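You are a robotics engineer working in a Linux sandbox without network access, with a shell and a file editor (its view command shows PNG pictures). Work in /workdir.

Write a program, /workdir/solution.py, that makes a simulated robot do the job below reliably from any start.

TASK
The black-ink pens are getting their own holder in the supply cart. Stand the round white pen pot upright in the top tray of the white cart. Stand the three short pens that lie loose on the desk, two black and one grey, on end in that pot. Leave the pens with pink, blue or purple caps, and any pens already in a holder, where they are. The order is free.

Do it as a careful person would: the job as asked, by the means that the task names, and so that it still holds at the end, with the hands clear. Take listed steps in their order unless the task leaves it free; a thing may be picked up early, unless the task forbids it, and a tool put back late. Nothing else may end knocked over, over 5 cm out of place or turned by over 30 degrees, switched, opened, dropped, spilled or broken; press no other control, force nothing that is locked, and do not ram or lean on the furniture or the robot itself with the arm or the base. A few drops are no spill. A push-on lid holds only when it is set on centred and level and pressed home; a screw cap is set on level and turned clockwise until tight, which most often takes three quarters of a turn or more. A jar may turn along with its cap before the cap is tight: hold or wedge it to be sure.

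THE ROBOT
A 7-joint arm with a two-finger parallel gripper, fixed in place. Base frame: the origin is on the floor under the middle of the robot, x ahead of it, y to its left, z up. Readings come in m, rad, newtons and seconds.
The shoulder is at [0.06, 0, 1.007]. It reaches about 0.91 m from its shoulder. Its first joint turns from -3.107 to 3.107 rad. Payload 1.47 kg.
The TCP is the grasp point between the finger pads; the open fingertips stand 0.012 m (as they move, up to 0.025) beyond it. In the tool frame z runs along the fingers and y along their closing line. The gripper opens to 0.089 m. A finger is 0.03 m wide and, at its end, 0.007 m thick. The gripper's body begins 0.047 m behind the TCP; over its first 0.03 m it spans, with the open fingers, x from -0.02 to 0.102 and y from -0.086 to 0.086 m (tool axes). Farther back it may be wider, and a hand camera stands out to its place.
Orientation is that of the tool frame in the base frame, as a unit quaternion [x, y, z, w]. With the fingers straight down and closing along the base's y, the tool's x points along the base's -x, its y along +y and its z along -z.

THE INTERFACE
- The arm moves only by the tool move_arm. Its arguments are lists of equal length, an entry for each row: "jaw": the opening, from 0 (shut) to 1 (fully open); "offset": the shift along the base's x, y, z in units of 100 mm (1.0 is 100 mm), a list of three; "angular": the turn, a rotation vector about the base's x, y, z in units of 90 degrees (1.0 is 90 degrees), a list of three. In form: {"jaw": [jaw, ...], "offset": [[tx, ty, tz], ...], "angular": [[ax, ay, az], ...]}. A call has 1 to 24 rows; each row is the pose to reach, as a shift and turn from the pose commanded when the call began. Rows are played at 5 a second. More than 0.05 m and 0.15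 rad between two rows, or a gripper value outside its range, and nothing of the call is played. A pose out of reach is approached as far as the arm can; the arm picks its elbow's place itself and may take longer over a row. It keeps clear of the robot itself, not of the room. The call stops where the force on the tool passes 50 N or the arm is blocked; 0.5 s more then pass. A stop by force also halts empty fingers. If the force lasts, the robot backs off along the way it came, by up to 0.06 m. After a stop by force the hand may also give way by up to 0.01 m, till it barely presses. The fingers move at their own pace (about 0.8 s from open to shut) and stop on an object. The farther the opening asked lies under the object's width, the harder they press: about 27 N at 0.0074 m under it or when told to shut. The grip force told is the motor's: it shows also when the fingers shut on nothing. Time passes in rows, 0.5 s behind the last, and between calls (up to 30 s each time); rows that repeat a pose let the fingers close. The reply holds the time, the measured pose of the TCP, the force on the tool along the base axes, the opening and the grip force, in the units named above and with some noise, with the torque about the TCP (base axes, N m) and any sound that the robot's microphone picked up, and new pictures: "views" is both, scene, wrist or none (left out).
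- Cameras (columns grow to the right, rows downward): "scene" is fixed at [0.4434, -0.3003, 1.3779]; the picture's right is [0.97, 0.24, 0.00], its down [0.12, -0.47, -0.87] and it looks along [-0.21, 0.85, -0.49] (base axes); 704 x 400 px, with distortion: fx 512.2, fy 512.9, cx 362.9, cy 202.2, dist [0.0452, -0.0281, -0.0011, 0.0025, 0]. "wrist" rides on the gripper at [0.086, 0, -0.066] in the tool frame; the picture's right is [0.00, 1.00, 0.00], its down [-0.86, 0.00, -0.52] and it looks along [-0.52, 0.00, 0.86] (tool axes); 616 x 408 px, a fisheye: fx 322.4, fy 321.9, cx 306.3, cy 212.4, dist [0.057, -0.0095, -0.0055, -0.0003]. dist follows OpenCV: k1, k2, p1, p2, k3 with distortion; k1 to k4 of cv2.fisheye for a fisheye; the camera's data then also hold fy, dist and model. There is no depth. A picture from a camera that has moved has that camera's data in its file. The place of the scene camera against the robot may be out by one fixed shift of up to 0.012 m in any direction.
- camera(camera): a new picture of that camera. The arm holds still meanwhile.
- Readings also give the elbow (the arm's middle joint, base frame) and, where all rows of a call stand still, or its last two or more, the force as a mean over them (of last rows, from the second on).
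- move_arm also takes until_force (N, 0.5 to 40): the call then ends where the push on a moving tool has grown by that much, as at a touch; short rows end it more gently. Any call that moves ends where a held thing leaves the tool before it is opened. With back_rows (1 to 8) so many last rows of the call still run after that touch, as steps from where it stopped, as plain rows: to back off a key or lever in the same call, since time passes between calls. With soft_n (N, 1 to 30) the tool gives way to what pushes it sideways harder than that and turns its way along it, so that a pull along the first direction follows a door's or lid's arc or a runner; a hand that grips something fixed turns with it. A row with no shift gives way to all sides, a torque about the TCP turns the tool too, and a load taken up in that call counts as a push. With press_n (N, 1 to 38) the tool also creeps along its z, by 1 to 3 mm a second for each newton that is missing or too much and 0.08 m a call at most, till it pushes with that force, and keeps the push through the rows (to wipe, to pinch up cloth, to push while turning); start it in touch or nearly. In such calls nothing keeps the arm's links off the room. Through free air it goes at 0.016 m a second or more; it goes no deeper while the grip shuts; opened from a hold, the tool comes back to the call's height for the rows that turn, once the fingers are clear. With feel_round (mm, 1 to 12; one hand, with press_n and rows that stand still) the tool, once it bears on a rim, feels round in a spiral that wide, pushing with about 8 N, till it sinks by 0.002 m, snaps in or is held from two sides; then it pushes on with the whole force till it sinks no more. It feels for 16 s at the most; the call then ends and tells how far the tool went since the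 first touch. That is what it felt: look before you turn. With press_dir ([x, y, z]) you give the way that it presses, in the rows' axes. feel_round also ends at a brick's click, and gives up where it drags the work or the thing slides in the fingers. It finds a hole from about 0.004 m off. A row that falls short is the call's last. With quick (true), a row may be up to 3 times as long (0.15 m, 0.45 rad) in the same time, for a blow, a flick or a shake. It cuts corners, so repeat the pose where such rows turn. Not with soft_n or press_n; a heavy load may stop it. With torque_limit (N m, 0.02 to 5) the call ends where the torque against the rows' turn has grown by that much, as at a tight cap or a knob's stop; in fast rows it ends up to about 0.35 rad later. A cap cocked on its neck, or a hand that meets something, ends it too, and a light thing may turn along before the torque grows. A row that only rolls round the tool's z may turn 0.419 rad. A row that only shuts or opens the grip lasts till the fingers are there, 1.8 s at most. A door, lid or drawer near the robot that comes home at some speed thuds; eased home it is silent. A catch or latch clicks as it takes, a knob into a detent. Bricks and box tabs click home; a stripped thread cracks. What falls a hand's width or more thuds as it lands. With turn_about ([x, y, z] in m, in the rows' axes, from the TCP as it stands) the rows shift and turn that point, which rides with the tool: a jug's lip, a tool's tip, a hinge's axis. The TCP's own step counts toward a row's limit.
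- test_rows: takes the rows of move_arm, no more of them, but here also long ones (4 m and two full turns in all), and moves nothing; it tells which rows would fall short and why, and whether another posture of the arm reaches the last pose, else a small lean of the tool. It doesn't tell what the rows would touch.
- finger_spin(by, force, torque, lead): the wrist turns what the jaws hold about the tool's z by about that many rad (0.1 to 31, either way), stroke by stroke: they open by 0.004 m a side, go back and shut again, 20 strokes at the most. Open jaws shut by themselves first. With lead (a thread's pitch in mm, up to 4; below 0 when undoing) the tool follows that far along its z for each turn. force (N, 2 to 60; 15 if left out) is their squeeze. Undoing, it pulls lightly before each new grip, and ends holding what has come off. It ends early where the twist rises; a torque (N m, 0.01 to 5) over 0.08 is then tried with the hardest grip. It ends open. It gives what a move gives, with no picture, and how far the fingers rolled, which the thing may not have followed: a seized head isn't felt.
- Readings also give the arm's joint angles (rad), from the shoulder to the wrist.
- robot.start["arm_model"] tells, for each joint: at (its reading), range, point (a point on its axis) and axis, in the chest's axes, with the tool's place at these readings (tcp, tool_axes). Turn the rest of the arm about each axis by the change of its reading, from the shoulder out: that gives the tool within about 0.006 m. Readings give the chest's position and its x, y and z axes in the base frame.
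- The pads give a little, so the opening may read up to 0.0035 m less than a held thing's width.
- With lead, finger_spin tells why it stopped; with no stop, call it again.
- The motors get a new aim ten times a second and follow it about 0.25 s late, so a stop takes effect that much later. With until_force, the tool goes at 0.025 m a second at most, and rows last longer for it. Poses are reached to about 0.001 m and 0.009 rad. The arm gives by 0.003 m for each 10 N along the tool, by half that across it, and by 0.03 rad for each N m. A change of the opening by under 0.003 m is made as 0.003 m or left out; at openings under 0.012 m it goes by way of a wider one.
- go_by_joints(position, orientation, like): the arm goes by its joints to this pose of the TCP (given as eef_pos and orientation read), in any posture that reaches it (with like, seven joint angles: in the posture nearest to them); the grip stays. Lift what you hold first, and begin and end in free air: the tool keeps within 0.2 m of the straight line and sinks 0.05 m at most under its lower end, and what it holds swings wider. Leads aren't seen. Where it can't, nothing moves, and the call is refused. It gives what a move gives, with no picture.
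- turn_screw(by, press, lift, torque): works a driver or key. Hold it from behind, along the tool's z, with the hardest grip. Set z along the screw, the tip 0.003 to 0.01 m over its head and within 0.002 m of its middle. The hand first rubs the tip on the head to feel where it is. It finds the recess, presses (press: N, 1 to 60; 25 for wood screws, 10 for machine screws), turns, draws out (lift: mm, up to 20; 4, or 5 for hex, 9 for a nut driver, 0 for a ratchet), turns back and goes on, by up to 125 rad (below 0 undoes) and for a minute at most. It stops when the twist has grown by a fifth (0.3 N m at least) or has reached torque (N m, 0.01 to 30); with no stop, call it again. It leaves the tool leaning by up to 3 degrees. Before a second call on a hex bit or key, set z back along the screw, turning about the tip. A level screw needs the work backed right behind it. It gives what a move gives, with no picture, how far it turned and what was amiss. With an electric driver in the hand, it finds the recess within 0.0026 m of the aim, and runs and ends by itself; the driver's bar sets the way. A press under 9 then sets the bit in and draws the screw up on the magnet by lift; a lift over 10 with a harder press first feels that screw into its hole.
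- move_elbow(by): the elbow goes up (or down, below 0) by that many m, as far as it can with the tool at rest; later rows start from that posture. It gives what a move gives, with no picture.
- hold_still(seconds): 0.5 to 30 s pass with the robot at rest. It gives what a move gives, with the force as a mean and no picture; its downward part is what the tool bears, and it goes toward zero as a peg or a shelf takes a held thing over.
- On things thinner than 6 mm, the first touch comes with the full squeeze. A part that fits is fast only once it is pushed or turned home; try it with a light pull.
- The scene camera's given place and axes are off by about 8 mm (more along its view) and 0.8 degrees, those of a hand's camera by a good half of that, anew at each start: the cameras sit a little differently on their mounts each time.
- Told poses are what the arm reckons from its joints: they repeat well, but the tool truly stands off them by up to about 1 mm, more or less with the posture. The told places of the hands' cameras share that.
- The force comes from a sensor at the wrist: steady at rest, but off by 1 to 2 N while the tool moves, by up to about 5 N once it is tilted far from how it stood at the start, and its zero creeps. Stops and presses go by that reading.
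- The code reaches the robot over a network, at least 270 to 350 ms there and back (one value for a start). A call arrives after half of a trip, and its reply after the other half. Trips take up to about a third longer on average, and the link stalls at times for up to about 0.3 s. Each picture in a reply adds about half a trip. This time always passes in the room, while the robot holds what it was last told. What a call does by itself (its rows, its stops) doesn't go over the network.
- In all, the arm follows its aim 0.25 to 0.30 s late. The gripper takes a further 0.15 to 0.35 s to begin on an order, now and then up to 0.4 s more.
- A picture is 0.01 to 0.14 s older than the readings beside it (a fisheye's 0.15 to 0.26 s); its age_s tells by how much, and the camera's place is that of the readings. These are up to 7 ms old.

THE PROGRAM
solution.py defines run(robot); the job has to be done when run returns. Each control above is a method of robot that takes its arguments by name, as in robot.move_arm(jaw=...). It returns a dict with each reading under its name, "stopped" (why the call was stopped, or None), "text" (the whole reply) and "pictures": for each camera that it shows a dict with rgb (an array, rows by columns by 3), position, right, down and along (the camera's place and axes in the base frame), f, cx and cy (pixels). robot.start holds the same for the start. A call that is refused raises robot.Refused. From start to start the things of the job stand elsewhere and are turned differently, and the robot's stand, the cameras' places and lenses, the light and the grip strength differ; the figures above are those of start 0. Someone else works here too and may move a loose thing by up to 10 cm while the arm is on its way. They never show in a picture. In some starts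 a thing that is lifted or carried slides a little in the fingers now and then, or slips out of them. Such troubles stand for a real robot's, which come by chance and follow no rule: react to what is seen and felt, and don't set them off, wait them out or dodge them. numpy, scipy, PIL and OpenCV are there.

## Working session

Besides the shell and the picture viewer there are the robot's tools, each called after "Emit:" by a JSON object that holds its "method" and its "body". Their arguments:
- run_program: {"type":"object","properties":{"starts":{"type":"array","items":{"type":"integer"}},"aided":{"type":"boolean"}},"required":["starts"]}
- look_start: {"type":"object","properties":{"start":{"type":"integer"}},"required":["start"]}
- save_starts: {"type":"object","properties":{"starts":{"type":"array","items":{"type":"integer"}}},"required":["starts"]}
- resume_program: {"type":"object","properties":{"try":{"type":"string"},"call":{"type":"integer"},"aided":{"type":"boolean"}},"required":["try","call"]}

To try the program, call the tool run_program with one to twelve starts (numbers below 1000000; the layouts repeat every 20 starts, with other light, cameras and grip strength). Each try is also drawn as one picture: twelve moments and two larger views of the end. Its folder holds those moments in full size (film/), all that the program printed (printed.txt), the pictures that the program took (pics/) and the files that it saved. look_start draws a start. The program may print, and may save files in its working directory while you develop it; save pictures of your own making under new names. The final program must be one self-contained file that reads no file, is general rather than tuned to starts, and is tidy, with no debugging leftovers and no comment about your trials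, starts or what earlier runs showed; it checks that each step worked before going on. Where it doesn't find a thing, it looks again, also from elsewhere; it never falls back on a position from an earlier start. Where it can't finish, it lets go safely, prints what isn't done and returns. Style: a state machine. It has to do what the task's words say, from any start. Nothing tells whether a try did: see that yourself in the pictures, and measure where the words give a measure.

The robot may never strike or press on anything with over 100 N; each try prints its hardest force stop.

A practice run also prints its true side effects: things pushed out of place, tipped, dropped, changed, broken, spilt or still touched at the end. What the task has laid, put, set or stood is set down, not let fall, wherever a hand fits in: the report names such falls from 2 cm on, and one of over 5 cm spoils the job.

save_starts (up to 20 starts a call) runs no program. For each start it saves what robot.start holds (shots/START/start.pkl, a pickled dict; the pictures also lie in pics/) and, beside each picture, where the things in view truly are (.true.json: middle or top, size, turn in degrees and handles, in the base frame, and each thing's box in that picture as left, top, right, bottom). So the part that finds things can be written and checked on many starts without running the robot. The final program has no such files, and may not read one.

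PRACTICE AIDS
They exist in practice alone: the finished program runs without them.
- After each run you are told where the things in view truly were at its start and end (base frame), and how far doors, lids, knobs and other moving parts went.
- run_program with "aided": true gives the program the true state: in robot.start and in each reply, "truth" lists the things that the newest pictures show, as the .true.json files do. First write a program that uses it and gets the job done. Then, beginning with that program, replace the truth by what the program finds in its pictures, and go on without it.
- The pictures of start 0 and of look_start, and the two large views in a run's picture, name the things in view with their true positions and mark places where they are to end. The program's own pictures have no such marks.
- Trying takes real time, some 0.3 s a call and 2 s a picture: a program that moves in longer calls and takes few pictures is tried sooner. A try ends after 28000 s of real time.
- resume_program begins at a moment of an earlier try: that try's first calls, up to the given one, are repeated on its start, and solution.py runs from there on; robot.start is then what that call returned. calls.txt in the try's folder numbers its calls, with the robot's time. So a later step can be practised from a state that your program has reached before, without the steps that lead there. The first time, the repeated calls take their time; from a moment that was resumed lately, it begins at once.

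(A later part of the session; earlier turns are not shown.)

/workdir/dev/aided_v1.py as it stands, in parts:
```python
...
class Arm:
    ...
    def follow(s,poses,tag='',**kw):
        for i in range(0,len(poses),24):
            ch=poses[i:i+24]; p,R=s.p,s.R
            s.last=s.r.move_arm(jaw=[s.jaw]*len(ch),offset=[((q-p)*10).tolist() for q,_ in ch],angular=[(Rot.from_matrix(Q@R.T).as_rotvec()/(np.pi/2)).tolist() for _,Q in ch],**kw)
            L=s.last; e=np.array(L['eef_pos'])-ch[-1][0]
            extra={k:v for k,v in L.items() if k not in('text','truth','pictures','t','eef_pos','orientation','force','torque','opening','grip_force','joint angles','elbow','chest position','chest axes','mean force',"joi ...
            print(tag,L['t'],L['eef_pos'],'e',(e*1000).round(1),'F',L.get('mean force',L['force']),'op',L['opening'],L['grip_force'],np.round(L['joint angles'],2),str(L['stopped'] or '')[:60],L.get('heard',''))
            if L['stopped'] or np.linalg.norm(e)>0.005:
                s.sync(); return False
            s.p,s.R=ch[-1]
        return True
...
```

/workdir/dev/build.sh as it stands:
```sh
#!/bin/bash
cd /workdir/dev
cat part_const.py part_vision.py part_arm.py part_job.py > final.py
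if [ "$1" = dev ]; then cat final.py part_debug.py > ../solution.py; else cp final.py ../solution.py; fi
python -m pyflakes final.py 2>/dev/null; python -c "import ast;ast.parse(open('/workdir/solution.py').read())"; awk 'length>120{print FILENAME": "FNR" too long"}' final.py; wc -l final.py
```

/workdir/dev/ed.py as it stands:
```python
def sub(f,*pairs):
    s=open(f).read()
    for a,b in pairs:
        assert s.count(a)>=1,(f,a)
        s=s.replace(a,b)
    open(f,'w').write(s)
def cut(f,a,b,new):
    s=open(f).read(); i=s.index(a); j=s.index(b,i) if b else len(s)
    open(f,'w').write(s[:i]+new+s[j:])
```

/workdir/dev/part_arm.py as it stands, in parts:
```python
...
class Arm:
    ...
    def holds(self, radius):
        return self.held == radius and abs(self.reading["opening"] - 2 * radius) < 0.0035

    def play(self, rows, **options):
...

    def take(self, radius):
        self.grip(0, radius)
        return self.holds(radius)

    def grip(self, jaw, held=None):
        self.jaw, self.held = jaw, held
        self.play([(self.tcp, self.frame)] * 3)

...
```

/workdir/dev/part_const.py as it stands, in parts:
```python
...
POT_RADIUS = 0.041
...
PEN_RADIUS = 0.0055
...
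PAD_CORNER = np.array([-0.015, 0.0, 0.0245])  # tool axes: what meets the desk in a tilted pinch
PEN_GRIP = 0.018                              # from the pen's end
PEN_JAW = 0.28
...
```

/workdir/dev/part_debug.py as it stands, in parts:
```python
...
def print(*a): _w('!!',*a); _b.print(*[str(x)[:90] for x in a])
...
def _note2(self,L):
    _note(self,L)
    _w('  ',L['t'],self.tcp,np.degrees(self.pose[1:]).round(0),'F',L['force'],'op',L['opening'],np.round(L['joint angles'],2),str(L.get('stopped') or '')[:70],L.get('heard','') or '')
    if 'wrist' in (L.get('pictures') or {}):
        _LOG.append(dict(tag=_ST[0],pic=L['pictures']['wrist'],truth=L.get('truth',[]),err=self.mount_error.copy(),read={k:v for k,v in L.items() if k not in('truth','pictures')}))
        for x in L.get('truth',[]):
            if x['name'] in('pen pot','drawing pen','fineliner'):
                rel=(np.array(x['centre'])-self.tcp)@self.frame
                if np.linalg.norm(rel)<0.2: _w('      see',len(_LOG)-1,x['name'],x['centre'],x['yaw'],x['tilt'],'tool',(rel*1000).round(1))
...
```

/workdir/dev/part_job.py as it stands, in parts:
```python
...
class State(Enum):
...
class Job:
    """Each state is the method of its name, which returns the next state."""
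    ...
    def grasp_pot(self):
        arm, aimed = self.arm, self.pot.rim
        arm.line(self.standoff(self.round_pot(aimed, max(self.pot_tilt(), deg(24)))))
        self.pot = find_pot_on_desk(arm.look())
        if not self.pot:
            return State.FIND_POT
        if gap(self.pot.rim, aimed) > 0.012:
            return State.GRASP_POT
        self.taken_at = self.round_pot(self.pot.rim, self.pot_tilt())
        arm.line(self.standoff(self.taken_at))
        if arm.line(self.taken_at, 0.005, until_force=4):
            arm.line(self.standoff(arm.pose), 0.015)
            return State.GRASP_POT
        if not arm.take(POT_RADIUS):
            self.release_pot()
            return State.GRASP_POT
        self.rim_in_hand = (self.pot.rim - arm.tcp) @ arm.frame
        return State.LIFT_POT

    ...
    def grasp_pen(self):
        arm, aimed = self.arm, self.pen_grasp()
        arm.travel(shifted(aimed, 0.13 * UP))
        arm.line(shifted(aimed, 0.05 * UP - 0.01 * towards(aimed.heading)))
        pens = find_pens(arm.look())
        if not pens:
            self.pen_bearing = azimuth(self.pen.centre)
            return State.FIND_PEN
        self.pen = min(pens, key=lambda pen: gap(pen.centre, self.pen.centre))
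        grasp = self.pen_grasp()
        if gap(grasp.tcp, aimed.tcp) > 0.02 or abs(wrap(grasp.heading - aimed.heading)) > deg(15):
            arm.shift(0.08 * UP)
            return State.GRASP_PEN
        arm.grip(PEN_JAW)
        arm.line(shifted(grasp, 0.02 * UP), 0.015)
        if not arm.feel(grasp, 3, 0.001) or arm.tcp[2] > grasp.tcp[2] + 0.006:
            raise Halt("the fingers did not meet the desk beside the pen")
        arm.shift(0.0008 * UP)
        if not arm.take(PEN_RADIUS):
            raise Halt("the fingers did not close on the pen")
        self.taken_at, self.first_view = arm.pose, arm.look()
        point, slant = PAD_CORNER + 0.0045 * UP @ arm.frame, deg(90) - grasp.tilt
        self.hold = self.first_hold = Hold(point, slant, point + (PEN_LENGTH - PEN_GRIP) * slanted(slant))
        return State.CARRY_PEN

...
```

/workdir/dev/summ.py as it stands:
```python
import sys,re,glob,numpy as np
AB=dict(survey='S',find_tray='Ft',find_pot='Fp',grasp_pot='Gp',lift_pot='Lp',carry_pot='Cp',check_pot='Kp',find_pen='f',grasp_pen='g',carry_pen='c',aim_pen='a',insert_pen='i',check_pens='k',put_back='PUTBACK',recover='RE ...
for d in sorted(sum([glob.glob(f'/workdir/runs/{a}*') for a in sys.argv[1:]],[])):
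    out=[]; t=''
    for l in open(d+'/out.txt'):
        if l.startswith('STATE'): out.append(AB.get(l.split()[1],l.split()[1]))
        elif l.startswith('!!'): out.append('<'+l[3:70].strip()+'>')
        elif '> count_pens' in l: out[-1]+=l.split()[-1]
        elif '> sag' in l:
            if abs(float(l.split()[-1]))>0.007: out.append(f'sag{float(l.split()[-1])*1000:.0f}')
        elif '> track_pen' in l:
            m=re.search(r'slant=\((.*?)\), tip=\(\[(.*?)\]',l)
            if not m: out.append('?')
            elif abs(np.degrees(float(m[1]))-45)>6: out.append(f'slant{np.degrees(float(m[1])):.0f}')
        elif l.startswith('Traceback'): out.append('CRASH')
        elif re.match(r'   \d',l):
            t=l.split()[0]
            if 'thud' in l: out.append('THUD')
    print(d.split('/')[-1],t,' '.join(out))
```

View /tmp/m.png

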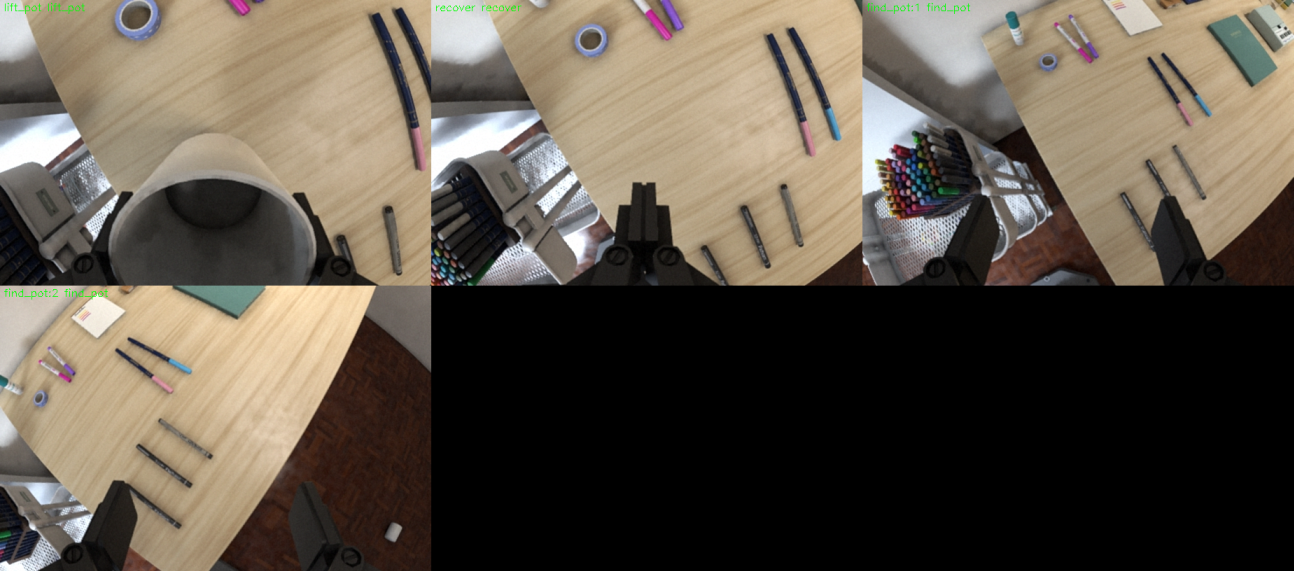

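```bash
cd /workdir/dev && cat > e1.py <<'EOF'
from ed import *
sub('part_arm.py',
('''        return self.held == radius and abs(self.reading["opening"] - 2 * radius) < 0.0035
''','''        return (self.held == radius and self.reading["grip_force"] > 3
                and abs(self.reading["opening"] - 2 * radius) < 0.0035)
'''),
('''    def take(self, radius):
        self.grip(0, radius)
''','''    def take(self, radius, jaw):
        self.grip(jaw, radius)
'''))
sub('part_job.py',('arm.take(POT_RADIUS)','arm.take(POT_RADIUS, POT_JAW)'),('arm.take(PEN_RADIUS)','arm.take(PEN_RADIUS, 0)'))
sub('part_const.py',('PEN_GRIP = 0.018 ','POT_JAW = 0.885                               # a light squeeze on the pot\nPEN_GRIP = 0.018 '))
sub('part_debug.py',("'op',L['opening'],","'op',L['opening'],L['grip_force'],"))
EOF
python e1.py && ./build.sh dev && cat >> ../solution.py <<'EOF'

def _stop(self): return State.DONE
Job.find_pen=_stop
Job.give_up=lambda s,r: print('gave up',r)
EOF
cat ../runs/010_start27/calls.txt | cut -c1-200 | sed -n '20,36p'
```

```text
997 final.py
20 56.6 s move_arm
21 60.7 s go_by_joints
22 62.6 s move_arm
23 66.8 s move_arm
24 67.9 s move_arm
25 69.7 s move_arm
26 74.0 s move_arm
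27 76.2 s move_arm
28 78.0 s move_arm
29 79.2 s move_arm
30 81.5 s move_arm
31 82.6 s move_arm
32 84.7 s move_arm
33 87.2 s move_arm
34 89.5 s move_arm
35 91.2 s go_by_joints
36 92.3 s move_arm
```

Emit:
{"method": "run_program", "body": {"starts": [27,31,0,11,12,14], "aided": true}}

```text
start 27: the program ran to its end; ended at 101 s after 38 calls; force stops 0; side effects: none; picture: runs/011_start27/film.png
truly, at the start (base frame, m): pen pot middle [0.448, 0.66, 0.809], turned 68.0 degrees; cart top tray top [0.0, 0.65, 0.692], turned 0.0 degrees; drawing pen middle [0.45, 0.412, 0.766], turned 0.0 degrees; drawing pen middle [0.53, 0.442, 0.766], turned 0.0 degrees; fineliner middle [0.6, 0.439, 0.765], turned 0.0 degrees
truly, at the end (base frame, m): pen pot middle [-0.073, 0.652, 0.741], turned 110.0 degrees; cart top tray top [0.0, 0.65, 0.692], turned 0.0 degrees; drawing pen middle [0.45, 0.412, 0.766], turned 0.0 degrees; drawing pen middle [0.53, 0.442, 0.766], turned 0.0 degrees; fineliner middle [0.6, 0.439, 0.765], turned 0.0 degrees; brush pen cap middle [0.056, 0.657, 0.855], turned -58.0 degrees; brush pen cap middle [0.056, 0.672, 0.855], turned -57.0 degrees; brush pen cap middle [0.056, 0.686, 0.855], turned -84.0 degrees; brush pen cap middle [0.071, 0.643, 0.855], turned -75.0 degrees; brush pen cap middle [0.071, 0.662, 0.855], turned 18.0 degrees; brush pen cap middle [0.056, 0.705, 0.855], turned -104.0 degrees; brush pen middle [0.058, 0.659, 0.779], turned -58.0 degrees; brush pen cap middle [0.071, 0.676, 0.855], turned 0.0 degrees; brush pen middle [0.058, 0.673, 0.779], turned -57.0 degrees; brush pen cap middle [0.071, 0.691, 0.855], turned -125.0 degrees; brush pen cap middle [0.056, 0.72, 0.855], turned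 -125.0 degrees
The pot stands in the top tray with the three pens in it.

start 31: the program ran to its end; ended at 82 s after 32 calls; force stops 0; side effects: none; picture: runs/011_start31/film.png
truly, at the start (base frame, m): pen pot middle [0.572, 0.635, 0.809], turned -142.0 degrees; cart top tray top [0.05, 0.65, 0.692], turned 0.0 degrees; drawing pen middle [0.5, 0.412, 0.766], turned 0.0 degrees; drawing pen middle [0.58, 0.442, 0.766], turned 0.0 degrees; fineliner middle [0.65, 0.439, 0.765], turned 0.0 degrees
truly, at the end (base frame, m): pen pot middle [-0.02, 0.65, 0.741], turned -99.0 degrees; cart top tray top [0.05, 0.65, 0.692], turned 0.0 degrees; drawing pen middle [0.5, 0.412, 0.766], turned 0.0 degrees; drawing pen middle [0.58, 0.442, 0.766], turned 0.0 degrees; fineliner middle [0.65, 0.439, 0.765], turned 0.0 degrees; brush pen cap middle [0.106, 0.657, 0.855], turned -58.0 degrees; brush pen cap middle [0.106, 0.672, 0.855], turned -57.0 degrees; brush pen cap middle [0.106, 0.686, 0.855], turned -84.0 degrees; brush pen cap middle [0.121, 0.643, 0.855], turned -75.0 degrees; brush pen cap middle [0.121, 0.662, 0.855], turned 18.0 degrees; brush pen cap middle [0.121, 0.676, 0.855], turned 0.0 degrees; brush pen cap middle [0.106, 0.705, 0.855], turned -104.0 degrees; brush pen middle [0.108, 0.659, 0.779], turned -58.0 degrees; brush pen cap middle [0.136, 0.643, 0.855], turned -105.0 degrees; brush pen cap middle [0.121, 0.691, 0.855], turned -125.0 degrees; brush pen middle [0.108, 0.673, 0.779], turned -57.0 degrees
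The pot stands in the top tray with the three pens in it.

start 0: the program ran to its end; ended at 66 s after 28 calls; force stops 0; side effects: none; picture: runs/011_start0/film.png
truly, at the start (base frame, m): pen pot middle [0.491, 0.637, 0.809], turned -87.0 degrees; cart top tray top [0.0, 0.6, 0.692], turned 0.0 degrees; drawing pen middle [0.45, 0.362, 0.766], turned 0.0 degrees; drawing pen middle [0.53, 0.392, 0.766], turned 0.0 degrees; fineliner middle [0.6, 0.389, 0.765], turned 0.0 degrees; brush pen cap middle [0.178, 0.593, 0.855], turned 15.0 degrees; brush pen cap middle [0.164, 0.593, 0.855], turned -50.0 degrees; brush pen cap middle [0.149, 0.593, 0.855], turned 5.0 degrees; brush pen cap middle [0.135, 0.593, 0.855], turned -50.0 degrees; brush pen cap middle [0.115, 0.593, 0.855], turned 5.0 degrees; brush pen cap middle [0.1, 0.593, 0.855], turned -35.0 degrees; brush pen cap middle [0.178, 0.607, 0.855], turned -23.0 degrees; brush pen cap middle [0.164, 0.607, 0.855], turned 85.0 degrees; brush pen cap middle [0.193, 0.607, 0.855], turned 80.0 degrees; brush pen cap middle [0.086, 0.593, 0.855], turned -105.0 degrees; brush pen cap middle [0.135, 0.607, 0.855], turned -70.0 degrees
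truly, at the end (base frame, m): pen pot middle [-0.065, 0.599, 0.741], turned -52.0 degrees; cart top tray top [0.0, 0.6, 0.692], turned 0.0 degrees; drawing pen middle [0.45, 0.362, 0.766], turned 0.0 degrees; drawing pen middle [0.53, 0.392, 0.766], turned 0.0 degrees; fineliner middle [0.6, 0.389, 0.765], turned 0.0 degrees; brush pen cap middle [0.056, 0.607, 0.855], turned -58.0 degrees; brush pen cap middle [0.056, 0.622, 0.855], turned -57.0 degrees; brush pen cap middle [0.071, 0.593, 0.855], turned -75.0 degrees; brush pen cap middle [0.056, 0.636, 0.855], turned -84.0 degrees; brush pen cap middle [0.071, 0.612, 0.855], turned 18.0 degrees; brush pen cap middle [0.071, 0.626, 0.855], turned 0.0 degrees; brush pen cap middle [0.056, 0.655, 0.855], turned -104.0 degrees; brush pen middle [0.058, 0.609, 0.779], turned -58.0 degrees; brush pen cap middle [0.086, 0.593, 0.855], turned -105.0 degrees; brush pen cap middle [0.071, 0.641, 0.855], turned -125.0 degrees; brush pen middle [0.058, 0.623, 0.779], turned -57.0 degrees
The pot stands in the top tray with the three pens in it.

start 11: the program ran to its end; ended at 65 s after 26 calls; force stops 0; side effects: none; picture: runs/011_start11/film.png
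truly, at the start (base frame, m): pen pot middle [0.572, 0.635, 0.809], turned -142.0 degrees; cart top tray top [0.05, 0.65, 0.692], turned 0.0 degrees; drawing pen middle [0.5, 0.412, 0.766], turned 0.0 degrees; drawing pen middle [0.58, 0.442, 0.766], turned 0.0 degrees; fineliner middle [0.65, 0.439, 0.765], turned 0.0 degrees; brush pen cap middle [0.121, 0.643, 0.855], turned -75.0 degrees; brush pen cap middle [0.136, 0.643, 0.855], turned -105.0 degrees; brush pen cap middle [0.15, 0.643, 0.855], turned -35.0 degrees; brush pen cap middle [0.165, 0.643, 0.855], turned 5.0 degrees; brush pen cap middle [0.185, 0.643, 0.855], turned -50.0 degrees; brush pen cap middle [0.199, 0.643, 0.855], turned 5.0 degrees; brush pen cap middle [0.106, 0.657, 0.855], turned -58.0 degrees; brush pen cap middle [0.141, 0.657, 0.855], turned -9.0 degrees; brush pen cap middle [0.155, 0.657, 0.855], turned -160.0 degrees; brush pen cap middle [0.214, 0.643, 0.855], turned -50.0 degrees; brush pen cap middle [0.121, 0.662, 0.855], turned 18.0 degrees
truly, at the end (base frame, m): pen pot middle [-0.013, 0.647, 0.741], turned -94.0 degrees; cart top tray top [0.05, 0.65, 0.692], turned 0.0 degrees; drawing pen middle [0.5, 0.412, 0.766], turned 0.0 degrees; drawing pen middle [0.58, 0.442, 0.766], turned 0.0 degrees; fineliner middle [0.65, 0.439, 0.765], turned 0.0 degrees; brush pen cap middle [0.106, 0.657, 0.855], turned -58.0 degrees; brush pen cap middle [0.106, 0.672, 0.855], turned -57.0 degrees; brush pen cap middle [0.121, 0.643, 0.855], turned -75.0 degrees; brush pen cap middle [0.106, 0.686, 0.855], turned -84.0 degrees; brush pen cap middle [0.121, 0.662, 0.855], turned 18.0 degrees; brush pen cap middle [0.121, 0.676, 0.855], turned 0.0 degrees; brush pen cap middle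 [0.106, 0.705, 0.855], turned -104.0 degrees; brush pen cap middle [0.136, 0.643, 0.855], turned -105.0 degrees; brush pen middle [0.108, 0.659, 0.779], turned -58.0 degrees; brush pen cap middle [0.121, 0.691, 0.855], turned -125.0 degrees; brush pen middle [0.108, 0.673, 0.779], turned -57.0 degrees
The pot stands in the top tray with the three pens in it.

start 12: the program ran to its end; ended at 103 s after 43 calls; force stops 0; side effects: none; picture: runs/011_start12/film.png
truly, at the start (base frame, m): pen pot middle [0.481, 0.608, 0.809], turned -34.0 degrees; cart top tray top [0.05, 0.65, 0.692], turned 0.0 degrees; drawing pen middle [0.5, 0.412, 0.766], turned 0.0 degrees; drawing pen middle [0.58, 0.442, 0.766], turned 0.0 degrees; fineliner middle [0.65, 0.439, 0.765], turned 0.0 degrees
truly, at the end (base frame, m): pen pot middle [-0.024, 0.652, 0.741], turned 12.0 degrees; cart top tray top [0.05, 0.65, 0.692], turned 0.0 degrees; drawing pen middle [0.5, 0.412, 0.766], turned 0.0 degrees; drawing pen middle [0.58, 0.442, 0.766], turned 0.0 degrees; fineliner middle [0.65, 0.439, 0.765], turned 0.0 degrees; brush pen cap middle [0.106, 0.657, 0.855], turned -58.0 degrees; brush pen cap middle [0.106, 0.672, 0.855], turned -57.0 degrees; brush pen cap middle [0.106, 0.686, 0.855], turned -84.0 degrees; brush pen cap middle [0.106, 0.705, 0.855], turned -104.0 degrees; brush pen cap middle [0.121, 0.643, 0.855], turned -75.0 degrees; brush pen cap middle [0.121, 0.662, 0.855], turned 18.0 degrees; brush pen middle [0.108, 0.659, 0.779], turned -58.0 degrees; brush pen cap middle [0.106, 0.72, 0.855], turned -125.0 degrees; brush pen cap middle [0.121, 0.676, 0.855], turned 0.0 degrees; brush pen middle [0.108, 0.673, 0.779], turned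 -57.0 degrees; brush pen cap middle [0.121, 0.691, 0.855], turned -125.0 degrees
The pot stands in the top tray with the three pens in it.

start 14: the program ran to its end; ended at 195 s after 89 calls; force stops 0; side effects: none; picture: runs/011_start14/film.png
truly, at the start (base frame, m): pen pot middle [0.785, 0.074, 0.809], turned 135.0 degrees; cart top tray top [0.353, 0.424, 0.692], turned -45.0 degrees; drawing pen middle [0.503, -0.062, 0.766], turned -45.0 degrees; drawing pen middle [0.581, -0.097, 0.766], turned -45.0 degrees; fineliner middle [0.629, -0.149, 0.765], turned -45.0 degrees; brush pen cap middle [0.454, 0.314, 0.855], turned -40.0 degrees; brush pen cap middle [0.443, 0.324, 0.855], turned -95.0 degrees; brush pen cap middle [0.464, 0.303, 0.855], turned -95.0 degrees; brush pen cap middle [0.429, 0.338, 0.855], turned -40.0 degrees; brush pen cap middle [0.474, 0.293, 0.855], turned -30.0 degrees; brush pen cap middle [0.419, 0.348, 0.855], turned -80.0 degrees; brush pen cap middle [0.409, 0.359, 0.855], turned -150.0 degrees; brush pen cap middle [0.454, 0.334, 0.855], turned -115.0 degrees; brush pen cap middle [0.474, 0.314, 0.855], turned 40.0 degrees; brush pen cap middle [0.443, 0.345, 0.855], turned -91.0 degrees; brush pen cap middle [0.485, 0.303, 0.855], turned -68.0 degrees
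truly, at the end (base frame, m): pen pot middle [0.31, 0.476, 0.741], turned -169.0 degrees; cart top tray top [0.353, 0.424, 0.692], turned -45.0 degrees; drawing pen middle [0.503, -0.062, 0.766], turned -45.0 degrees; drawing pen middle [0.581, -0.097, 0.766], turned -45.0 degrees; fineliner middle [0.629, -0.149, 0.765], turned -45.0 degrees; brush pen cap middle [0.442, 0.434, 0.855], turned -170.0 degrees; brush pen cap middle [0.432, 0.424, 0.855], turned -149.0 degrees; brush pen cap middle [0.453, 0.444, 0.855], turned -141.0 degrees; brush pen cap middle [0.419, 0.41, 0.855], turned -129.0 degrees; brush pen cap middle [0.463, 0.454, 0.855], turned -138.0 degrees; brush pen cap middle [0.408, 0.4, 0.855], turned -102.0 degrees; brush pen cap middle [0.473, 0.465, 0.855], turned -171.0 degrees; brush pen cap middle [0.398, 0.39, 0.855], turned -103.0 degrees; brush pen cap middle [0.443, 0.413, 0.855], turned 39.0 degrees; brush pen cap middle [0.432, 0.403, 0.855], turned -170.0 degrees; brush pen cap middle [0.422, 0.393, 0.855], turned -45.0 degrees
LIFT_POT: the pot is no longer in the fingers
LIFT_POT: the pot is no longer in the fingers
CARRY_POT: stopped in row 5: the held thing left the tool; the commanded pose is now the m
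The pot stands in the top tray with the three pens in it.
```

```bash
cd /workdir/dev && python summ.py 011 | sed 's/<The pot stands.*//' | cut -c1-430; for s in 27 14 12; do echo == $s; sed -n '/STATE lift_pot/,$p' ../runs/011_start$s/out.txt | grep -v 'drawing pen\|fineliner' | sed -e 's/\[[-0-9. ]*\]\( *[a-z, ]*\)$/\1/' | awk '/STATE (lift_pot|carry_pot|put_back)/{p=1} /STATE (recover|grasp_pot|find_pot|check_pot)/{p=0} p|| /see/' | cut -c1-150; done
```

```text
011_start0 65.6 S Ft Fp Gp Gp Lp Cp Kp 
011_start11 65.0 S Ft Fp Gp Lp Cp Kp 
011_start12 102.6 S Ft Fp Gp Fp Gp Lp Cp Kp 
011_start14 194.7 S Ft Fp Gp Gp Gp Lp <LIFT_POT: the pot is no longer in the fingers> RECOVER PUTBACK Gp Gp Gp Gp Lp <LIFT_POT: the pot is no longer in the fingers> RECOVER Fp Gp Lp Cp THUD <CARRY_POT: stopped in row 5: the held thing left the tool; the comm> RECOVER Fp Kp 
011_start27 100.9 S Ft Fp Gp Lp Cp Kp 
011_start31 81.9 S Ft Ft Fp Gp Lp Cp Kp 
== 27
STATE lift_pot
   77.4 [0.4457 0.6601 0.8677] [60. 20.] F [-0.1, 0.0, -0.6] op 0.0815 10.7   
   78.5 [0.446  0.6602 0.8686] [60. 20.] F [0.0, -0.2, -0.8] op 0.0815 11.2   
      see 13 pen pot [0.447, 0.662, 0.85] 68.0 0 tool 
    > sag -0.002
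   81.2 [0.4459 0.66   0.9948] [60. 20.] F [0.0, 0.1, -0.5] op 0.0815 11.4   
   82.3 [0.4459 0.66   0.9947] [60. 20.] F [0.0, 0.0, -0.5] op 0.0815 10.8   
      see 14 pen pot [0.447, 0.662, 0.976] 68.0 0 tool 
    > sag -0.001
STATE carry_pot
   87.1 [-0.0723  0.6498  0.9952] [101.  20.] F [-0.2, 0.1, -0.6] op 0.0815 10.8   
   90.0 [-0.0721  0.6499  0.8147] [101.  20.] F [-0.3, 0.2, -0.9] op 0.0815 10.5   
   93.1 [-0.0722  0.6502  0.7686] [101.  20.] F [0.1, -0.1, -0.7] op 0.0815 10.5   
   95.6 [-0.0722  0.6502  0.7592] [101.  20.] F [0.1, -0.1, 0.4] op 0.0815 10.6 [ 1.62  0.75  0.16  1.73 -0.28  0.33  0.2 ] stopped in row 8: the forc
   97.5 [-0.0722  0.6502  0.7592] [101.  20.] F [0.1, -0.1, 0.4] op 0.0887 0.0   
   99.8 [-0.0684  0.6297  0.8359] [101.  20.] F [-0.3, 0.0, 0.1] op 0.0887 0.1   
      see 15 pen pot [-0.073, 0.652, 0.741] 110.0 0 tool 
== 14
STATE lift_pot
   74.5 [0.7842 0.0754 0.8635] [ 6. 12.] F [0.4, -0.5, -1.9] op 0.08 3.0   
   75.5 [0.784  0.0752 0.8631] [ 6. 12.] F [0.6, -0.4, -1.7] op 0.08 2.7   
      see 9 pen pot [0.785, 0.075, 0.848] 135.0 0 tool 
!! LIFT_POT: the pot is no longer in the fingers
      see 10 pen pot [0.785, 0.075, 0.849] 135.0 0 tool 
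STATE put_back
   79.4 [0.7841 0.0743 0.8316] [ 6. 12.] F [0.3, -0.7, -1.6] op 0.08 3.0   
   81.6 [0.7843 0.0756 0.8236] [ 6. 12.] F [0.3, -0.3, -0.2] op 0.08 3.4 [ 0.11  0.92 -0.01  1.14  0.01  0.87 -0.01] stopped in row 7: the force on th
   83.5 [0.7844 0.0756 0.8236] [ 6. 12.] F [0.5, -0.5, -0.4] op 0.0888 0.2   
   85.7 [0.7725 0.0743 0.9025] [ 6. 12.] F [0.5, -0.7, -0.7] op 0.0888 0.1   
      see 11 pen pot [0.785, 0.076, 0.809] 135.0 0 tool 
      see 12 pen pot [0.785, 0.077, 0.809] 135.0 0 tool 
      see 13 pen pot [0.785, 0.077, 0.809] 135.0 0 tool 
      see 14 pen pot [0.785, 0.078, 0.809] 135.0 0 tool 
STATE lift_pot
   142.8 [0.7843 0.0774 0.8638] [ 6. 12.] F [0.6, -0.5, -1.2] op 0.08 2.4   
   143.8 [0.7843 0.0775 0.8635] [ 6. 12.] F [0.8, -0.7, -1.5] op 0.08 1.9   
      see 15 pen pot [0.785, 0.078, 0.848] 135.0 0 tool 
!! LIFT_POT: the pot is no longer in the fingers
      see 16 pen pot [0.785, 0.078, 0.848] 135.0 0 tool 
      see 18 pen pot [0.786, 0.077, 0.809] 137.0 0 tool 
STATE lift_pot
   171.0 [0.7857 0.0772 0.8633] [ 6. 12.] F [0.4, -0.8, -1.2] op 0.0805 4.4   
   172.1 [0.7856 0.0771 0.8631] [ 6. 12.] F [0.3, -0.9, -1.2] op 0.0805 4.7   
      see 19 pen pot [0.786, 0.078, 0.848] 137.0 1 tool 
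    > sag -0.002
   174.7 [0.7863 0.0767 0.9912] [ 6. 12.] F [0.5, -0.6, -1.1] op 0.0805 4.5   
   175.8 [0.7862 0.0767 0.9907] [ 6. 12.] F [0.7, -0.7, -1.3] op 0.0805 4.9   
      see 20 pen pot [0.787, 0.077, 0.976] 137.0 0 tool 
    > sag -0.002
STATE carry_pot
   181.4 [0.3089 0.476  0.9912] [62. 12.] F [0.6, -0.7, -1.8] op 0.08 2.9   
   183.2 [0.3092 0.4758 0.9015] [62. 12.] F [0.2, -0.9, -0.5] op 0.0789 0.1 [ 0.68  0.18  0.42  2.1  -0.12  0.67  0.09] stopped in row 5: the held thi
!! CARRY_POT: stopped in row 5: the held thing left the tool; the commanded pose is now the measured one
      see 21 pen pot [0.31, 0.476, 0.741] -169.0 0 tool 
== 12
STATE lift_pot
   80.2 [0.4709 0.5412 0.8529] [53.  0.] F [0.2, 0.5, -0.6] op 0.0816 12.9   
   81.2 [0.4708 0.5414 0.8538] [53.  0.] F [0.3, 0.4, -0.7] op 0.0816 12.5   
      see 15 pen pot [0.471, 0.541, 0.843] -33.0 0 tool 
    > sag 0.0
   83.8 [0.4724 0.5421 0.983 ] [53.  0.] F [-0.1, 0.2, -0.7] op 0.0816 12.4   
   84.8 [0.4723 0.5421 0.9826] [53.  0.] F [-0.1, 0.2, -0.7] op 0.0816 12.4   
      see 16 pen pot [0.472, 0.542, 0.972] -33.0 0 tool 
    > sag 0.0
STATE carry_pot
   89.2 [-0.0244  0.6513  0.983 ] [98. -0.] F [0.2, 0.2, -0.5] op 0.0816 12.5   
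   92.1 [-0.0241  0.6518  0.8053] [98.  0.] F [0.1, 0.2, -0.9] op 0.0816 12.4   
   95.2 [-0.0251  0.651   0.7592] [98.  0.] F [0.3, 0.4, -0.7] op 0.0816 11.8   
   97.5 [-0.0248  0.6519  0.7521] [98. -1.] F [0.2, 0.1, 0.6] op 0.0816 12.6 [ 1.58  0.92  0.18  1.3  -0.18  0.94  0.09] stopped in row 7: the force o
   99.4 [-0.0239  0.6519  0.752 ] [98. -1.] F [0.0, 0.2, 0.2] op 0.0888 0.0   
   101.6 [-0.0243  0.652   0.8321] [98. -1.] F [0.0, 0.3, 0.6] op 0.0888 0.1   
      see 17 pen pot [-0.024, 0.652, 0.741] 12.0 0 tool 
```

```bash
cd /workdir/dev && cat > t14.py <<'EOF'
import pickle,glob,numpy as np
R={}
for d in sorted(glob.glob('/workdir/runs/0*')):
    try: L=pickle.load(open(d+'/log.pkl','rb'))
    except FileNotFoundError: continue
    P=[(e['read']['opening'],e['read']['grip_force']) for e in L if 0.075<e['read']['opening']<0.086]
    Q=[(e['read']['opening'],e['read']['grip_force']) for e in L if 0.005<e['read']['opening']<0.014]
    if P: R.setdefault(int(d.split('start')[1]),[]).append(f"{d.split('/')[-1][:3]}:{np.median(P,0)[0]*1000:.1f}/{np.median(P,0)[1]:.0f}"+(f"(pen {np.median(Q,0)[0]*1000:.1f})" if Q else ''))
for k in sorted(R): print(k,*R[k][-3:])
EOF
python t14.py; grep -c . ../runs/011_start14/out.txt; sed -n '/STATE grasp_pot/,/STATE lift_pot/p' ../runs/011_start14/out.txt | head -24 | cut -c1-130
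```

```text
0 005:81.6/26(pen 10.8) 006:82.0/26(pen 11.2) 011:81.4/8
1 004:82.0/28(pen 11.2)
2 004:81.2/28(pen 11.2)
3 005:81.1/27(pen 11.2)
4 005:80.3/27(pen 11.1)
5 004:80.9/28(pen 11.2) 005:80.9/28(pen 11.2)
6 005:81.9/23(pen 11.2)
7 005:81.6/28(pen 11.2)
8 005:82.0/28(pen 11.2)
9 005:81.2/23(pen 11.2)
10 006:80.5/26(pen 11.2) 007:80.1/25(pen 11.2)
11 006:81.9/21 008:81.9/21(pen 11.2) 011:81.9/9
12 007:82.0/28(pen 7.2) 008:82.0/27(pen 11.2) 011:81.6/12
13 007:82.1/25(pen 11.1)
14 007:80.0/28(pen 11.3) 011:80.0/3
15 008:81.5/28(pen 11.2)
17 004:82.1/27(pen 11.2) 008:82.1/24(pen 11.2)
20 009:82.0/28(pen 11.2)
21 009:81.6/18(pen 11.2)
22 009:81.2/28(pen 11.2)
23 009:81.2/23(pen 11.2)
24 009:81.6/28(pen 11.2)
25 010:80.8/28(pen 11.2)
26 010:81.8/24(pen 11.2)
27 010:81.5/28 011:81.5/11
28 010:81.9/27(pen 11.2)
29 010:81.3/28(pen 11.0)
30 009:81.2/26(pen 11.3)
31 010:82.0/28(pen 11.2) 011:82.0/13
32 010:82.0/27(pen 11.2)
33 010:82.1/26(pen 11.1)
34 010:80.0/28(pen 11.3)
35 010:81.6/27(pen 11.1)
36 009:80.0/21(pen 11.2)
38 009:81.3/23 010:81.3/24(pen 11.0)
39 009:81.5/27 010:81.5/28(pen 11.3)
159
STATE grasp_pot
   33.3 [0.7619 0.0713 0.9046] [ 6. 24.] F [0.1, -0.7, -1.1] op 0.0888 0.0 [ 0.12  0.59 -0.02  1.56  0.02  0.57 -0.01]  
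   34.4 [0.7618 0.0713 0.9049] [ 6. 24.] F [-0.1, -0.8, -0.9] op 0.0888 0.1 [ 0.12  0.59 -0.02  1.56  0.02  0.57 -0.01]  
      see 6 pen pot [0.785, 0.074, 0.809] 135.0 0 tool [-17.9  -0.1  97.1]
    > find_pot_on_desk 6 Pot(rim=([0.7841, 0.074 , 0.858 ]), score=(0.8893568))
   36.3 [0.7724 0.073  0.9027] [ 6. 12.] F [0.1, -0.3, -0.4] op 0.0888 0.0 [ 0.12  0.78 -0.02  1.15  0.01  1.   -0.  ]  
   40.5 [0.7836 0.0738 0.8235] [ 6. 12.] F [0.2, -0.3, -0.4] op 0.0888 0.0 [ 0.11  0.91 -0.02  1.16  0.02  0.86 -0.01]  
   42.4 [0.7836 0.0737 0.8236] [ 6. 12.] F [0.5, -0.2, -0.3] op 0.08 2.9 [ 0.11  0.91 -0.01  1.16  0.02  0.86 -0.02]  
   44.3 [0.7836 0.0737 0.8236] [ 6. 12.] F [0.3, -0.2, -0.4] op 0.0888 0.0 [ 0.11  0.91 -0.01  1.16  0.02  0.86 -0.02]  
   46.5 [0.7709 0.0729 0.9023] [ 6. 12.] F [0.7, -0.6, -0.3] op 0.0888 0.0 [ 0.11  0.77 -0.02  1.17  0.01  0.99 -0.01]  
STATE grasp_pot
   48.2 [0.7603 0.0708 0.9054] [ 6. 24.] F [0.2, -0.8, -1.2] op 0.0888 0.1 [ 0.11  0.58 -0.02  1.57  0.02  0.57 -0.01]  
   49.3 [0.7605 0.0708 0.9054] [ 6. 24.] F [0.4, -0.8, -1.2] op 0.0888 0.0 [ 0.11  0.58 -0.02  1.57  0.02  0.57 -0.01]  
      see 7 pen pot [0.785, 0.074, 0.809] 135.0 0 tool [-16.7  -0.4  98.1]
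    > find_pot_on_desk 7 Pot(rim=([0.7841, 0.0743, 0.858 ]), score=(0.88400507))
   51.3 [0.7719 0.0737 0.902 ] [ 6. 12.] F [0.2, -0.3, -0.8] op 0.0888 0.2 [ 0.12  0.77 -0.02  1.17  0.01  0.98 -0.  ]  
   55.6 [0.7835 0.074  0.8238] [ 6. 12.] F [0.4, -0.6, -0.3] op 0.0888 0.1 [ 0.11  0.91 -0.01  1.15  0.02  0.87 -0.01]  
   57.4 [0.7835 0.074  0.824 ] [ 6. 12.] F [0.5, -0.3, -0.2] op 0.08 2.6 [ 0.11  0.91 -0.01  1.15  0.02  0.87 -0.01]  
   59.3 [0.7835 0.074  0.824 ] [ 6. 12.] F [0.5, -0.2, -0.5] op 0.0888 0.0 [ 0.11  0.91 -0.01  1.15  0.02  0.87 -0.01]  
   61.5 [0.7712 0.0733 0.9031] [ 6. 12.] F [0.6, -0.3, -0.8] op 0.0888 0.1 [ 0.11  0.78 -0.01  1.16  0.01  1.   -0.  ]  
STATE grasp_pot
   63.2 [0.7603 0.071  0.9047] [ 6. 24.] F [0.4, -0.8, -1.3] op 0.0888 0.1 [ 0.12  0.58 -0.02  1.56  0.    0.58 -0.  ]  
   64.2 [0.7605 0.071  0.9046] [ 6. 24.] F [0.4, -0.9, -1.2] op 0.0888 0.1 [ 0.12  0.59 -0.02  1.56  0.    0.58 -0.  ]  
      see 8 pen pot [0.785, 0.074, 0.809] 135.0 0 tool [-16.   -1.2  97.4]
```

```bash
cd /workdir/dev && cat > e1.py <<'EOF'
from ed import *
sub('part_const.py',('POT_JAW = 0.885                               # a light squeeze on the pot','POT_JAW = 0.82                                # a full squeeze that does not snap shut if the pot slips'))
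EOF
python e1.py && ./build.sh dev && cat >> ../solution.py <<'EOF'

def _stop(self): return State.DONE
Job.find_pen=_stop
Job.give_up=lambda s,r: print('gave up',r)
EOF
```

```text
997 final.py
```

Emit:
{"method": "run_program", "body": {"starts": [27,31,0,11,12,14], "aided": true}}

```text
start 27: the program ran to its end; ended at 101 s after 38 calls; force stops 0; side effects: none; picture: runs/012_start27/film.png
truly, at the start (base frame, m): pen pot middle [0.448, 0.66, 0.809], turned 68.0 degrees; cart top tray top [0.0, 0.65, 0.692], turned 0.0 degrees; drawing pen middle [0.45, 0.412, 0.766], turned 0.0 degrees; drawing pen middle [0.53, 0.442, 0.766], turned 0.0 degrees; fineliner middle [0.6, 0.439, 0.765], turned 0.0 degrees
truly, at the end (base frame, m): pen pot middle [-0.072, 0.651, 0.741], turned 107.0 degrees; cart top tray top [0.0, 0.65, 0.692], turned 0.0 degrees; drawing pen middle [0.45, 0.412, 0.766], turned 0.0 degrees; drawing pen middle [0.53, 0.442, 0.766], turned 0.0 degrees; fineliner middle [0.6, 0.439, 0.765], turned 0.0 degrees; brush pen cap middle [0.056, 0.657, 0.855], turned -58.0 degrees; brush pen cap middle [0.056, 0.672, 0.855], turned -57.0 degrees; brush pen cap middle [0.056, 0.686, 0.855], turned -84.0 degrees; brush pen cap middle [0.071, 0.643, 0.855], turned -75.0 degrees; brush pen cap middle [0.071, 0.662, 0.855], turned 18.0 degrees; brush pen cap middle [0.056, 0.705, 0.855], turned -104.0 degrees; brush pen cap middle [0.071, 0.676, 0.855], turned 0.0 degrees; brush pen middle [0.058, 0.659, 0.779], turned -58.0 degrees; brush pen middle [0.058, 0.673, 0.779], turned -57.0 degrees; brush pen cap middle [0.071, 0.691, 0.855], turned -125.0 degrees; brush pen cap middle [0.086, 0.643, 0.855], turned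 -105.0 degrees
The pot stands in the top tray with the three pens in it.

start 31: the program ran to its end; ended at 141 s after 60 calls; force stops 0; side effects: none; picture: runs/012_start31/film.png
truly, at the start (base frame, m): pen pot middle [0.572, 0.635, 0.809], turned -142.0 degrees; cart top tray top [0.05, 0.65, 0.692], turned 0.0 degrees; drawing pen middle [0.5, 0.412, 0.766], turned 0.0 degrees; drawing pen middle [0.58, 0.442, 0.766], turned 0.0 degrees; fineliner middle [0.65, 0.439, 0.765], turned 0.0 degrees
truly, at the end (base frame, m): pen pot middle [-0.018, 0.652, 0.741], turned -109.0 degrees; cart top tray top [0.05, 0.65, 0.692], turned 0.0 degrees; drawing pen middle [0.5, 0.412, 0.766], turned 0.0 degrees; drawing pen middle [0.58, 0.442, 0.766], turned 0.0 degrees; fineliner middle [0.65, 0.439, 0.765], turned 0.0 degrees; brush pen cap middle [0.106, 0.657, 0.855], turned -58.0 degrees; brush pen cap middle [0.106, 0.672, 0.855], turned -57.0 degrees; brush pen cap middle [0.121, 0.643, 0.855], turned -75.0 degrees; brush pen cap middle [0.106, 0.686, 0.855], turned -84.0 degrees; brush pen cap middle [0.121, 0.662, 0.855], turned 18.0 degrees; brush pen cap middle [0.121, 0.676, 0.855], turned 0.0 degrees; brush pen cap middle [0.106, 0.705, 0.855], turned -104.0 degrees; brush pen middle [0.108, 0.659, 0.779], turned -58.0 degrees; brush pen cap middle [0.136, 0.643, 0.855], turned -105.0 degrees; brush pen middle [0.108, 0.673, 0.779], turned -57.0 degrees; brush pen cap middle [0.121, 0.691, 0.855], turned -125.0 degrees
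LIFT_POT: stopped in row 6: the held thing left the tool; the commanded pose is now the me
LIFT_POT: stopped in row 5: the held thing left the tool; the commanded pose is now the me
The pot stands in the top tray with the three pens in it.

start 0: the program ran to its end; ended at 64 s after 26 calls; force stops 0; side effects: none; picture: runs/012_start0/film.png
truly, at the start (base frame, m): pen pot middle [0.491, 0.637, 0.809], turned -87.0 degrees; cart top tray top [0.0, 0.6, 0.692], turned 0.0 degrees; drawing pen middle [0.45, 0.362, 0.766], turned 0.0 degrees; drawing pen middle [0.53, 0.392, 0.766], turned 0.0 degrees; fineliner middle [0.6, 0.389, 0.765], turned 0.0 degrees; brush pen cap middle [0.178, 0.593, 0.855], turned 15.0 degrees; brush pen cap middle [0.164, 0.593, 0.855], turned -50.0 degrees; brush pen cap middle [0.149, 0.593, 0.855], turned 5.0 degrees; brush pen cap middle [0.135, 0.593, 0.855], turned -50.0 degrees; brush pen cap middle [0.115, 0.593, 0.855], turned 5.0 degrees; brush pen cap middle [0.1, 0.593, 0.855], turned -35.0 degrees; brush pen cap middle [0.178, 0.607, 0.855], turned -23.0 degrees; brush pen cap middle [0.164, 0.607, 0.855], turned 85.0 degrees; brush pen cap middle [0.193, 0.607, 0.855], turned 80.0 degrees; brush pen cap middle [0.086, 0.593, 0.855], turned -105.0 degrees; brush pen cap middle [0.135, 0.607, 0.855], turned -70.0 degrees
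truly, at the end (base frame, m): pen pot middle [-0.067, 0.604, 0.741], turned -41.0 degrees; cart top tray top [0.0, 0.6, 0.692], turned 0.0 degrees; drawing pen middle [0.45, 0.362, 0.766], turned 0.0 degrees; drawing pen middle [0.53, 0.392, 0.766], turned 0.0 degrees; fineliner middle [0.6, 0.389, 0.765], turned 0.0 degrees; brush pen cap middle [0.056, 0.607, 0.855], turned -58.0 degrees; brush pen cap middle [0.056, 0.622, 0.855], turned -57.0 degrees; brush pen cap middle [0.056, 0.636, 0.855], turned -84.0 degrees; brush pen cap middle [0.071, 0.593, 0.855], turned -75.0 degrees; brush pen cap middle [0.071, 0.612, 0.855], turned 18.0 degrees; brush pen cap middle [0.056, 0.655, 0.855], turned -104.0 degrees; brush pen cap middle [0.071, 0.626, 0.855], turned 0.0 degrees; brush pen middle [0.058, 0.609, 0.779], turned -58.0 degrees; brush pen middle [0.058, 0.623, 0.779], turned -57.0 degrees; brush pen cap middle [0.071, 0.641, 0.855], turned -125.0 degrees; brush pen cap middle [0.056, 0.67, 0.855], turned -125.0 degrees
The pot stands in the top tray with the three pens in it.

start 11: the program ran to its end; ended at 131 s after 58 calls; force stops 0; side effects: pen pot tipped; picture: runs/012_start11/film.png
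truly, at the start (base frame, m): pen pot middle [0.572, 0.635, 0.809], turned -142.0 degrees; cart top tray top [0.05, 0.65, 0.692], turned 0.0 degrees; drawing pen middle [0.5, 0.412, 0.766], turned 0.0 degrees; drawing pen middle [0.58, 0.442, 0.766], turned 0.0 degrees; fineliner middle [0.65, 0.439, 0.765], turned 0.0 degrees; brush pen cap middle [0.121, 0.643, 0.855], turned -75.0 degrees; brush pen cap middle [0.136, 0.643, 0.855], turned -105.0 degrees; brush pen cap middle [0.15, 0.643, 0.855], turned -35.0 degrees; brush pen cap middle [0.165, 0.643, 0.855], turned 5.0 degrees; brush pen cap middle [0.185, 0.643, 0.855], turned -50.0 degrees; brush pen cap middle [0.199, 0.643, 0.855], turned 5.0 degrees; brush pen cap middle [0.106, 0.657, 0.855], turned -58.0 degrees; brush pen cap middle [0.141, 0.657, 0.855], turned -9.0 degrees; brush pen cap middle [0.155, 0.657, 0.855], turned -160.0 degrees; brush pen cap middle [0.214, 0.643, 0.855], turned -50.0 degrees; brush pen cap middle [0.121, 0.662, 0.855], turned 18.0 degrees
truly, at the end (base frame, m): pen pot middle [0.412, 0.652, 0.8], turned 138.0 degrees; cart top tray top [0.05, 0.65, 0.692], turned 0.0 degrees; drawing pen middle [0.5, 0.412, 0.766], turned 0.0 degrees; drawing pen middle [0.569, 0.44, 0.766], turned -179.0 degrees; fineliner middle [0.65, 0.439, 0.765], turned 0.0 degrees
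LIFT_POT: stopped in row 5: the held thing left the tool; the commanded pose is now the me
The pot slid in the fingers; taking it anew.
PUT_BACK: stopped in row 5: the held thing left the tool; the commanded pose is now the me
gave up the pot, standing upright, was not found

start 12: the program ran to its end; ended at 101 s after 40 calls; force stops 0; side effects: none; picture: runs/012_start12/film.png
truly, at the start (base frame, m): pen pot middle [0.481, 0.608, 0.809], turned -34.0 degrees; cart top tray top [0.05, 0.65, 0.692], turned 0.0 degrees; drawing pen middle [0.5, 0.412, 0.766], turned 0.0 degrees; drawing pen middle [0.58, 0.442, 0.766], turned 0.0 degrees; fineliner middle [0.65, 0.439, 0.765], turned 0.0 degrees
truly, at the end (base frame, m): pen pot middle [-0.026, 0.653, 0.741], turned 16.0 degrees; cart top tray top [0.05, 0.65, 0.692], turned 0.0 degrees; drawing pen middle [0.5, 0.412, 0.766], turned 0.0 degrees; drawing pen middle [0.58, 0.442, 0.766], turned 0.0 degrees; fineliner middle [0.65, 0.439, 0.765], turned 0.0 degrees; brush pen cap middle [0.106, 0.657, 0.855], turned -58.0 degrees; brush pen cap middle [0.106, 0.672, 0.855], turned -57.0 degrees; brush pen cap middle [0.106, 0.686, 0.855], turned -84.0 degrees; brush pen cap middle [0.121, 0.643, 0.855], turned -75.0 degrees; brush pen cap middle [0.121, 0.662, 0.855], turned 18.0 degrees; brush pen cap middle [0.106, 0.705, 0.855], turned -104.0 degrees; brush pen cap middle [0.121, 0.676, 0.855], turned 0.0 degrees; brush pen middle [0.108, 0.659, 0.779], turned -58.0 degrees; brush pen middle [0.108, 0.673, 0.779], turned -57.0 degrees; brush pen cap middle [0.121, 0.691, 0.855], turned -125.0 degrees; brush pen cap middle [0.106, 0.72, 0.855], turned -125.0 degrees
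The pot stands in the top tray with the three pens in it.

start 14: the program ran to its end; ended at 65 s after 26 calls; force stops 0; side effects: none; picture: runs/012_start14/film.png
truly, at the start (base frame, m): pen pot middle [0.785, 0.074, 0.809], turned 135.0 degrees; cart top tray top [0.353, 0.424, 0.692], turned -45.0 degrees; drawing pen middle [0.503, -0.062, 0.766], turned -45.0 degrees; drawing pen middle [0.581, -0.097, 0.766], turned -45.0 degrees; fineliner middle [0.629, -0.149, 0.765], turned -45.0 degrees; brush pen cap middle [0.454, 0.314, 0.855], turned -40.0 degrees; brush pen cap middle [0.443, 0.324, 0.855], turned -95.0 degrees; brush pen cap middle [0.464, 0.303, 0.855], turned -95.0 degrees; brush pen cap middle [0.429, 0.338, 0.855], turned -40.0 degrees; brush pen cap middle [0.474, 0.293, 0.855], turned -30.0 degrees; brush pen cap middle [0.419, 0.348, 0.855], turned -80.0 degrees; brush pen cap middle [0.409, 0.359, 0.855], turned -150.0 degrees; brush pen cap middle [0.454, 0.334, 0.855], turned -115.0 degrees; brush pen cap middle [0.474, 0.314, 0.855], turned 40.0 degrees; brush pen cap middle [0.443, 0.345, 0.855], turned -91.0 degrees; brush pen cap middle [0.485, 0.303, 0.855], turned -68.0 degrees
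truly, at the end (base frame, m): pen pot middle [0.307, 0.477, 0.741], turned -168.0 degrees; drawing pen middle [0.503, -0.062, 0.766], turned -45.0 degrees; drawing pen middle [0.581, -0.097, 0.766], turned -45.0 degrees; fineliner middle [0.629, -0.149, 0.765], turned -45.0 degrees; brush pen cap middle [0.398, 0.39, 0.855], turned -103.0 degrees; brush pen cap middle [0.408, 0.4, 0.855], turned -102.0 degrees; brush pen cap middle [0.419, 0.41, 0.855], turned -129.0 degrees; brush pen cap middle [0.398, 0.369, 0.855], turned -120.0 degrees; brush pen cap middle [0.432, 0.424, 0.855], turned -149.0 degrees; brush pen cap middle [0.412, 0.383, 0.855], turned -27.0 degrees; brush pen cap middle [0.422, 0.393, 0.855], turned -45.0 degrees; brush pen middle [0.4, 0.39, 0.779], turned -103.0 degrees; brush pen middle [0.411, 0.4, 0.779], turned -102.0 degrees; brush pen cap middle [0.442, 0.434, 0.855], turned -170.0 degrees; brush pen cap middle [0.432, 0.403, 0.855], turned -170.0 degrees; brush pen middle [0.421, 0.41, 0.779], turned -129.0 degrees
The pot stands in the top tray with the three pens in it.
```

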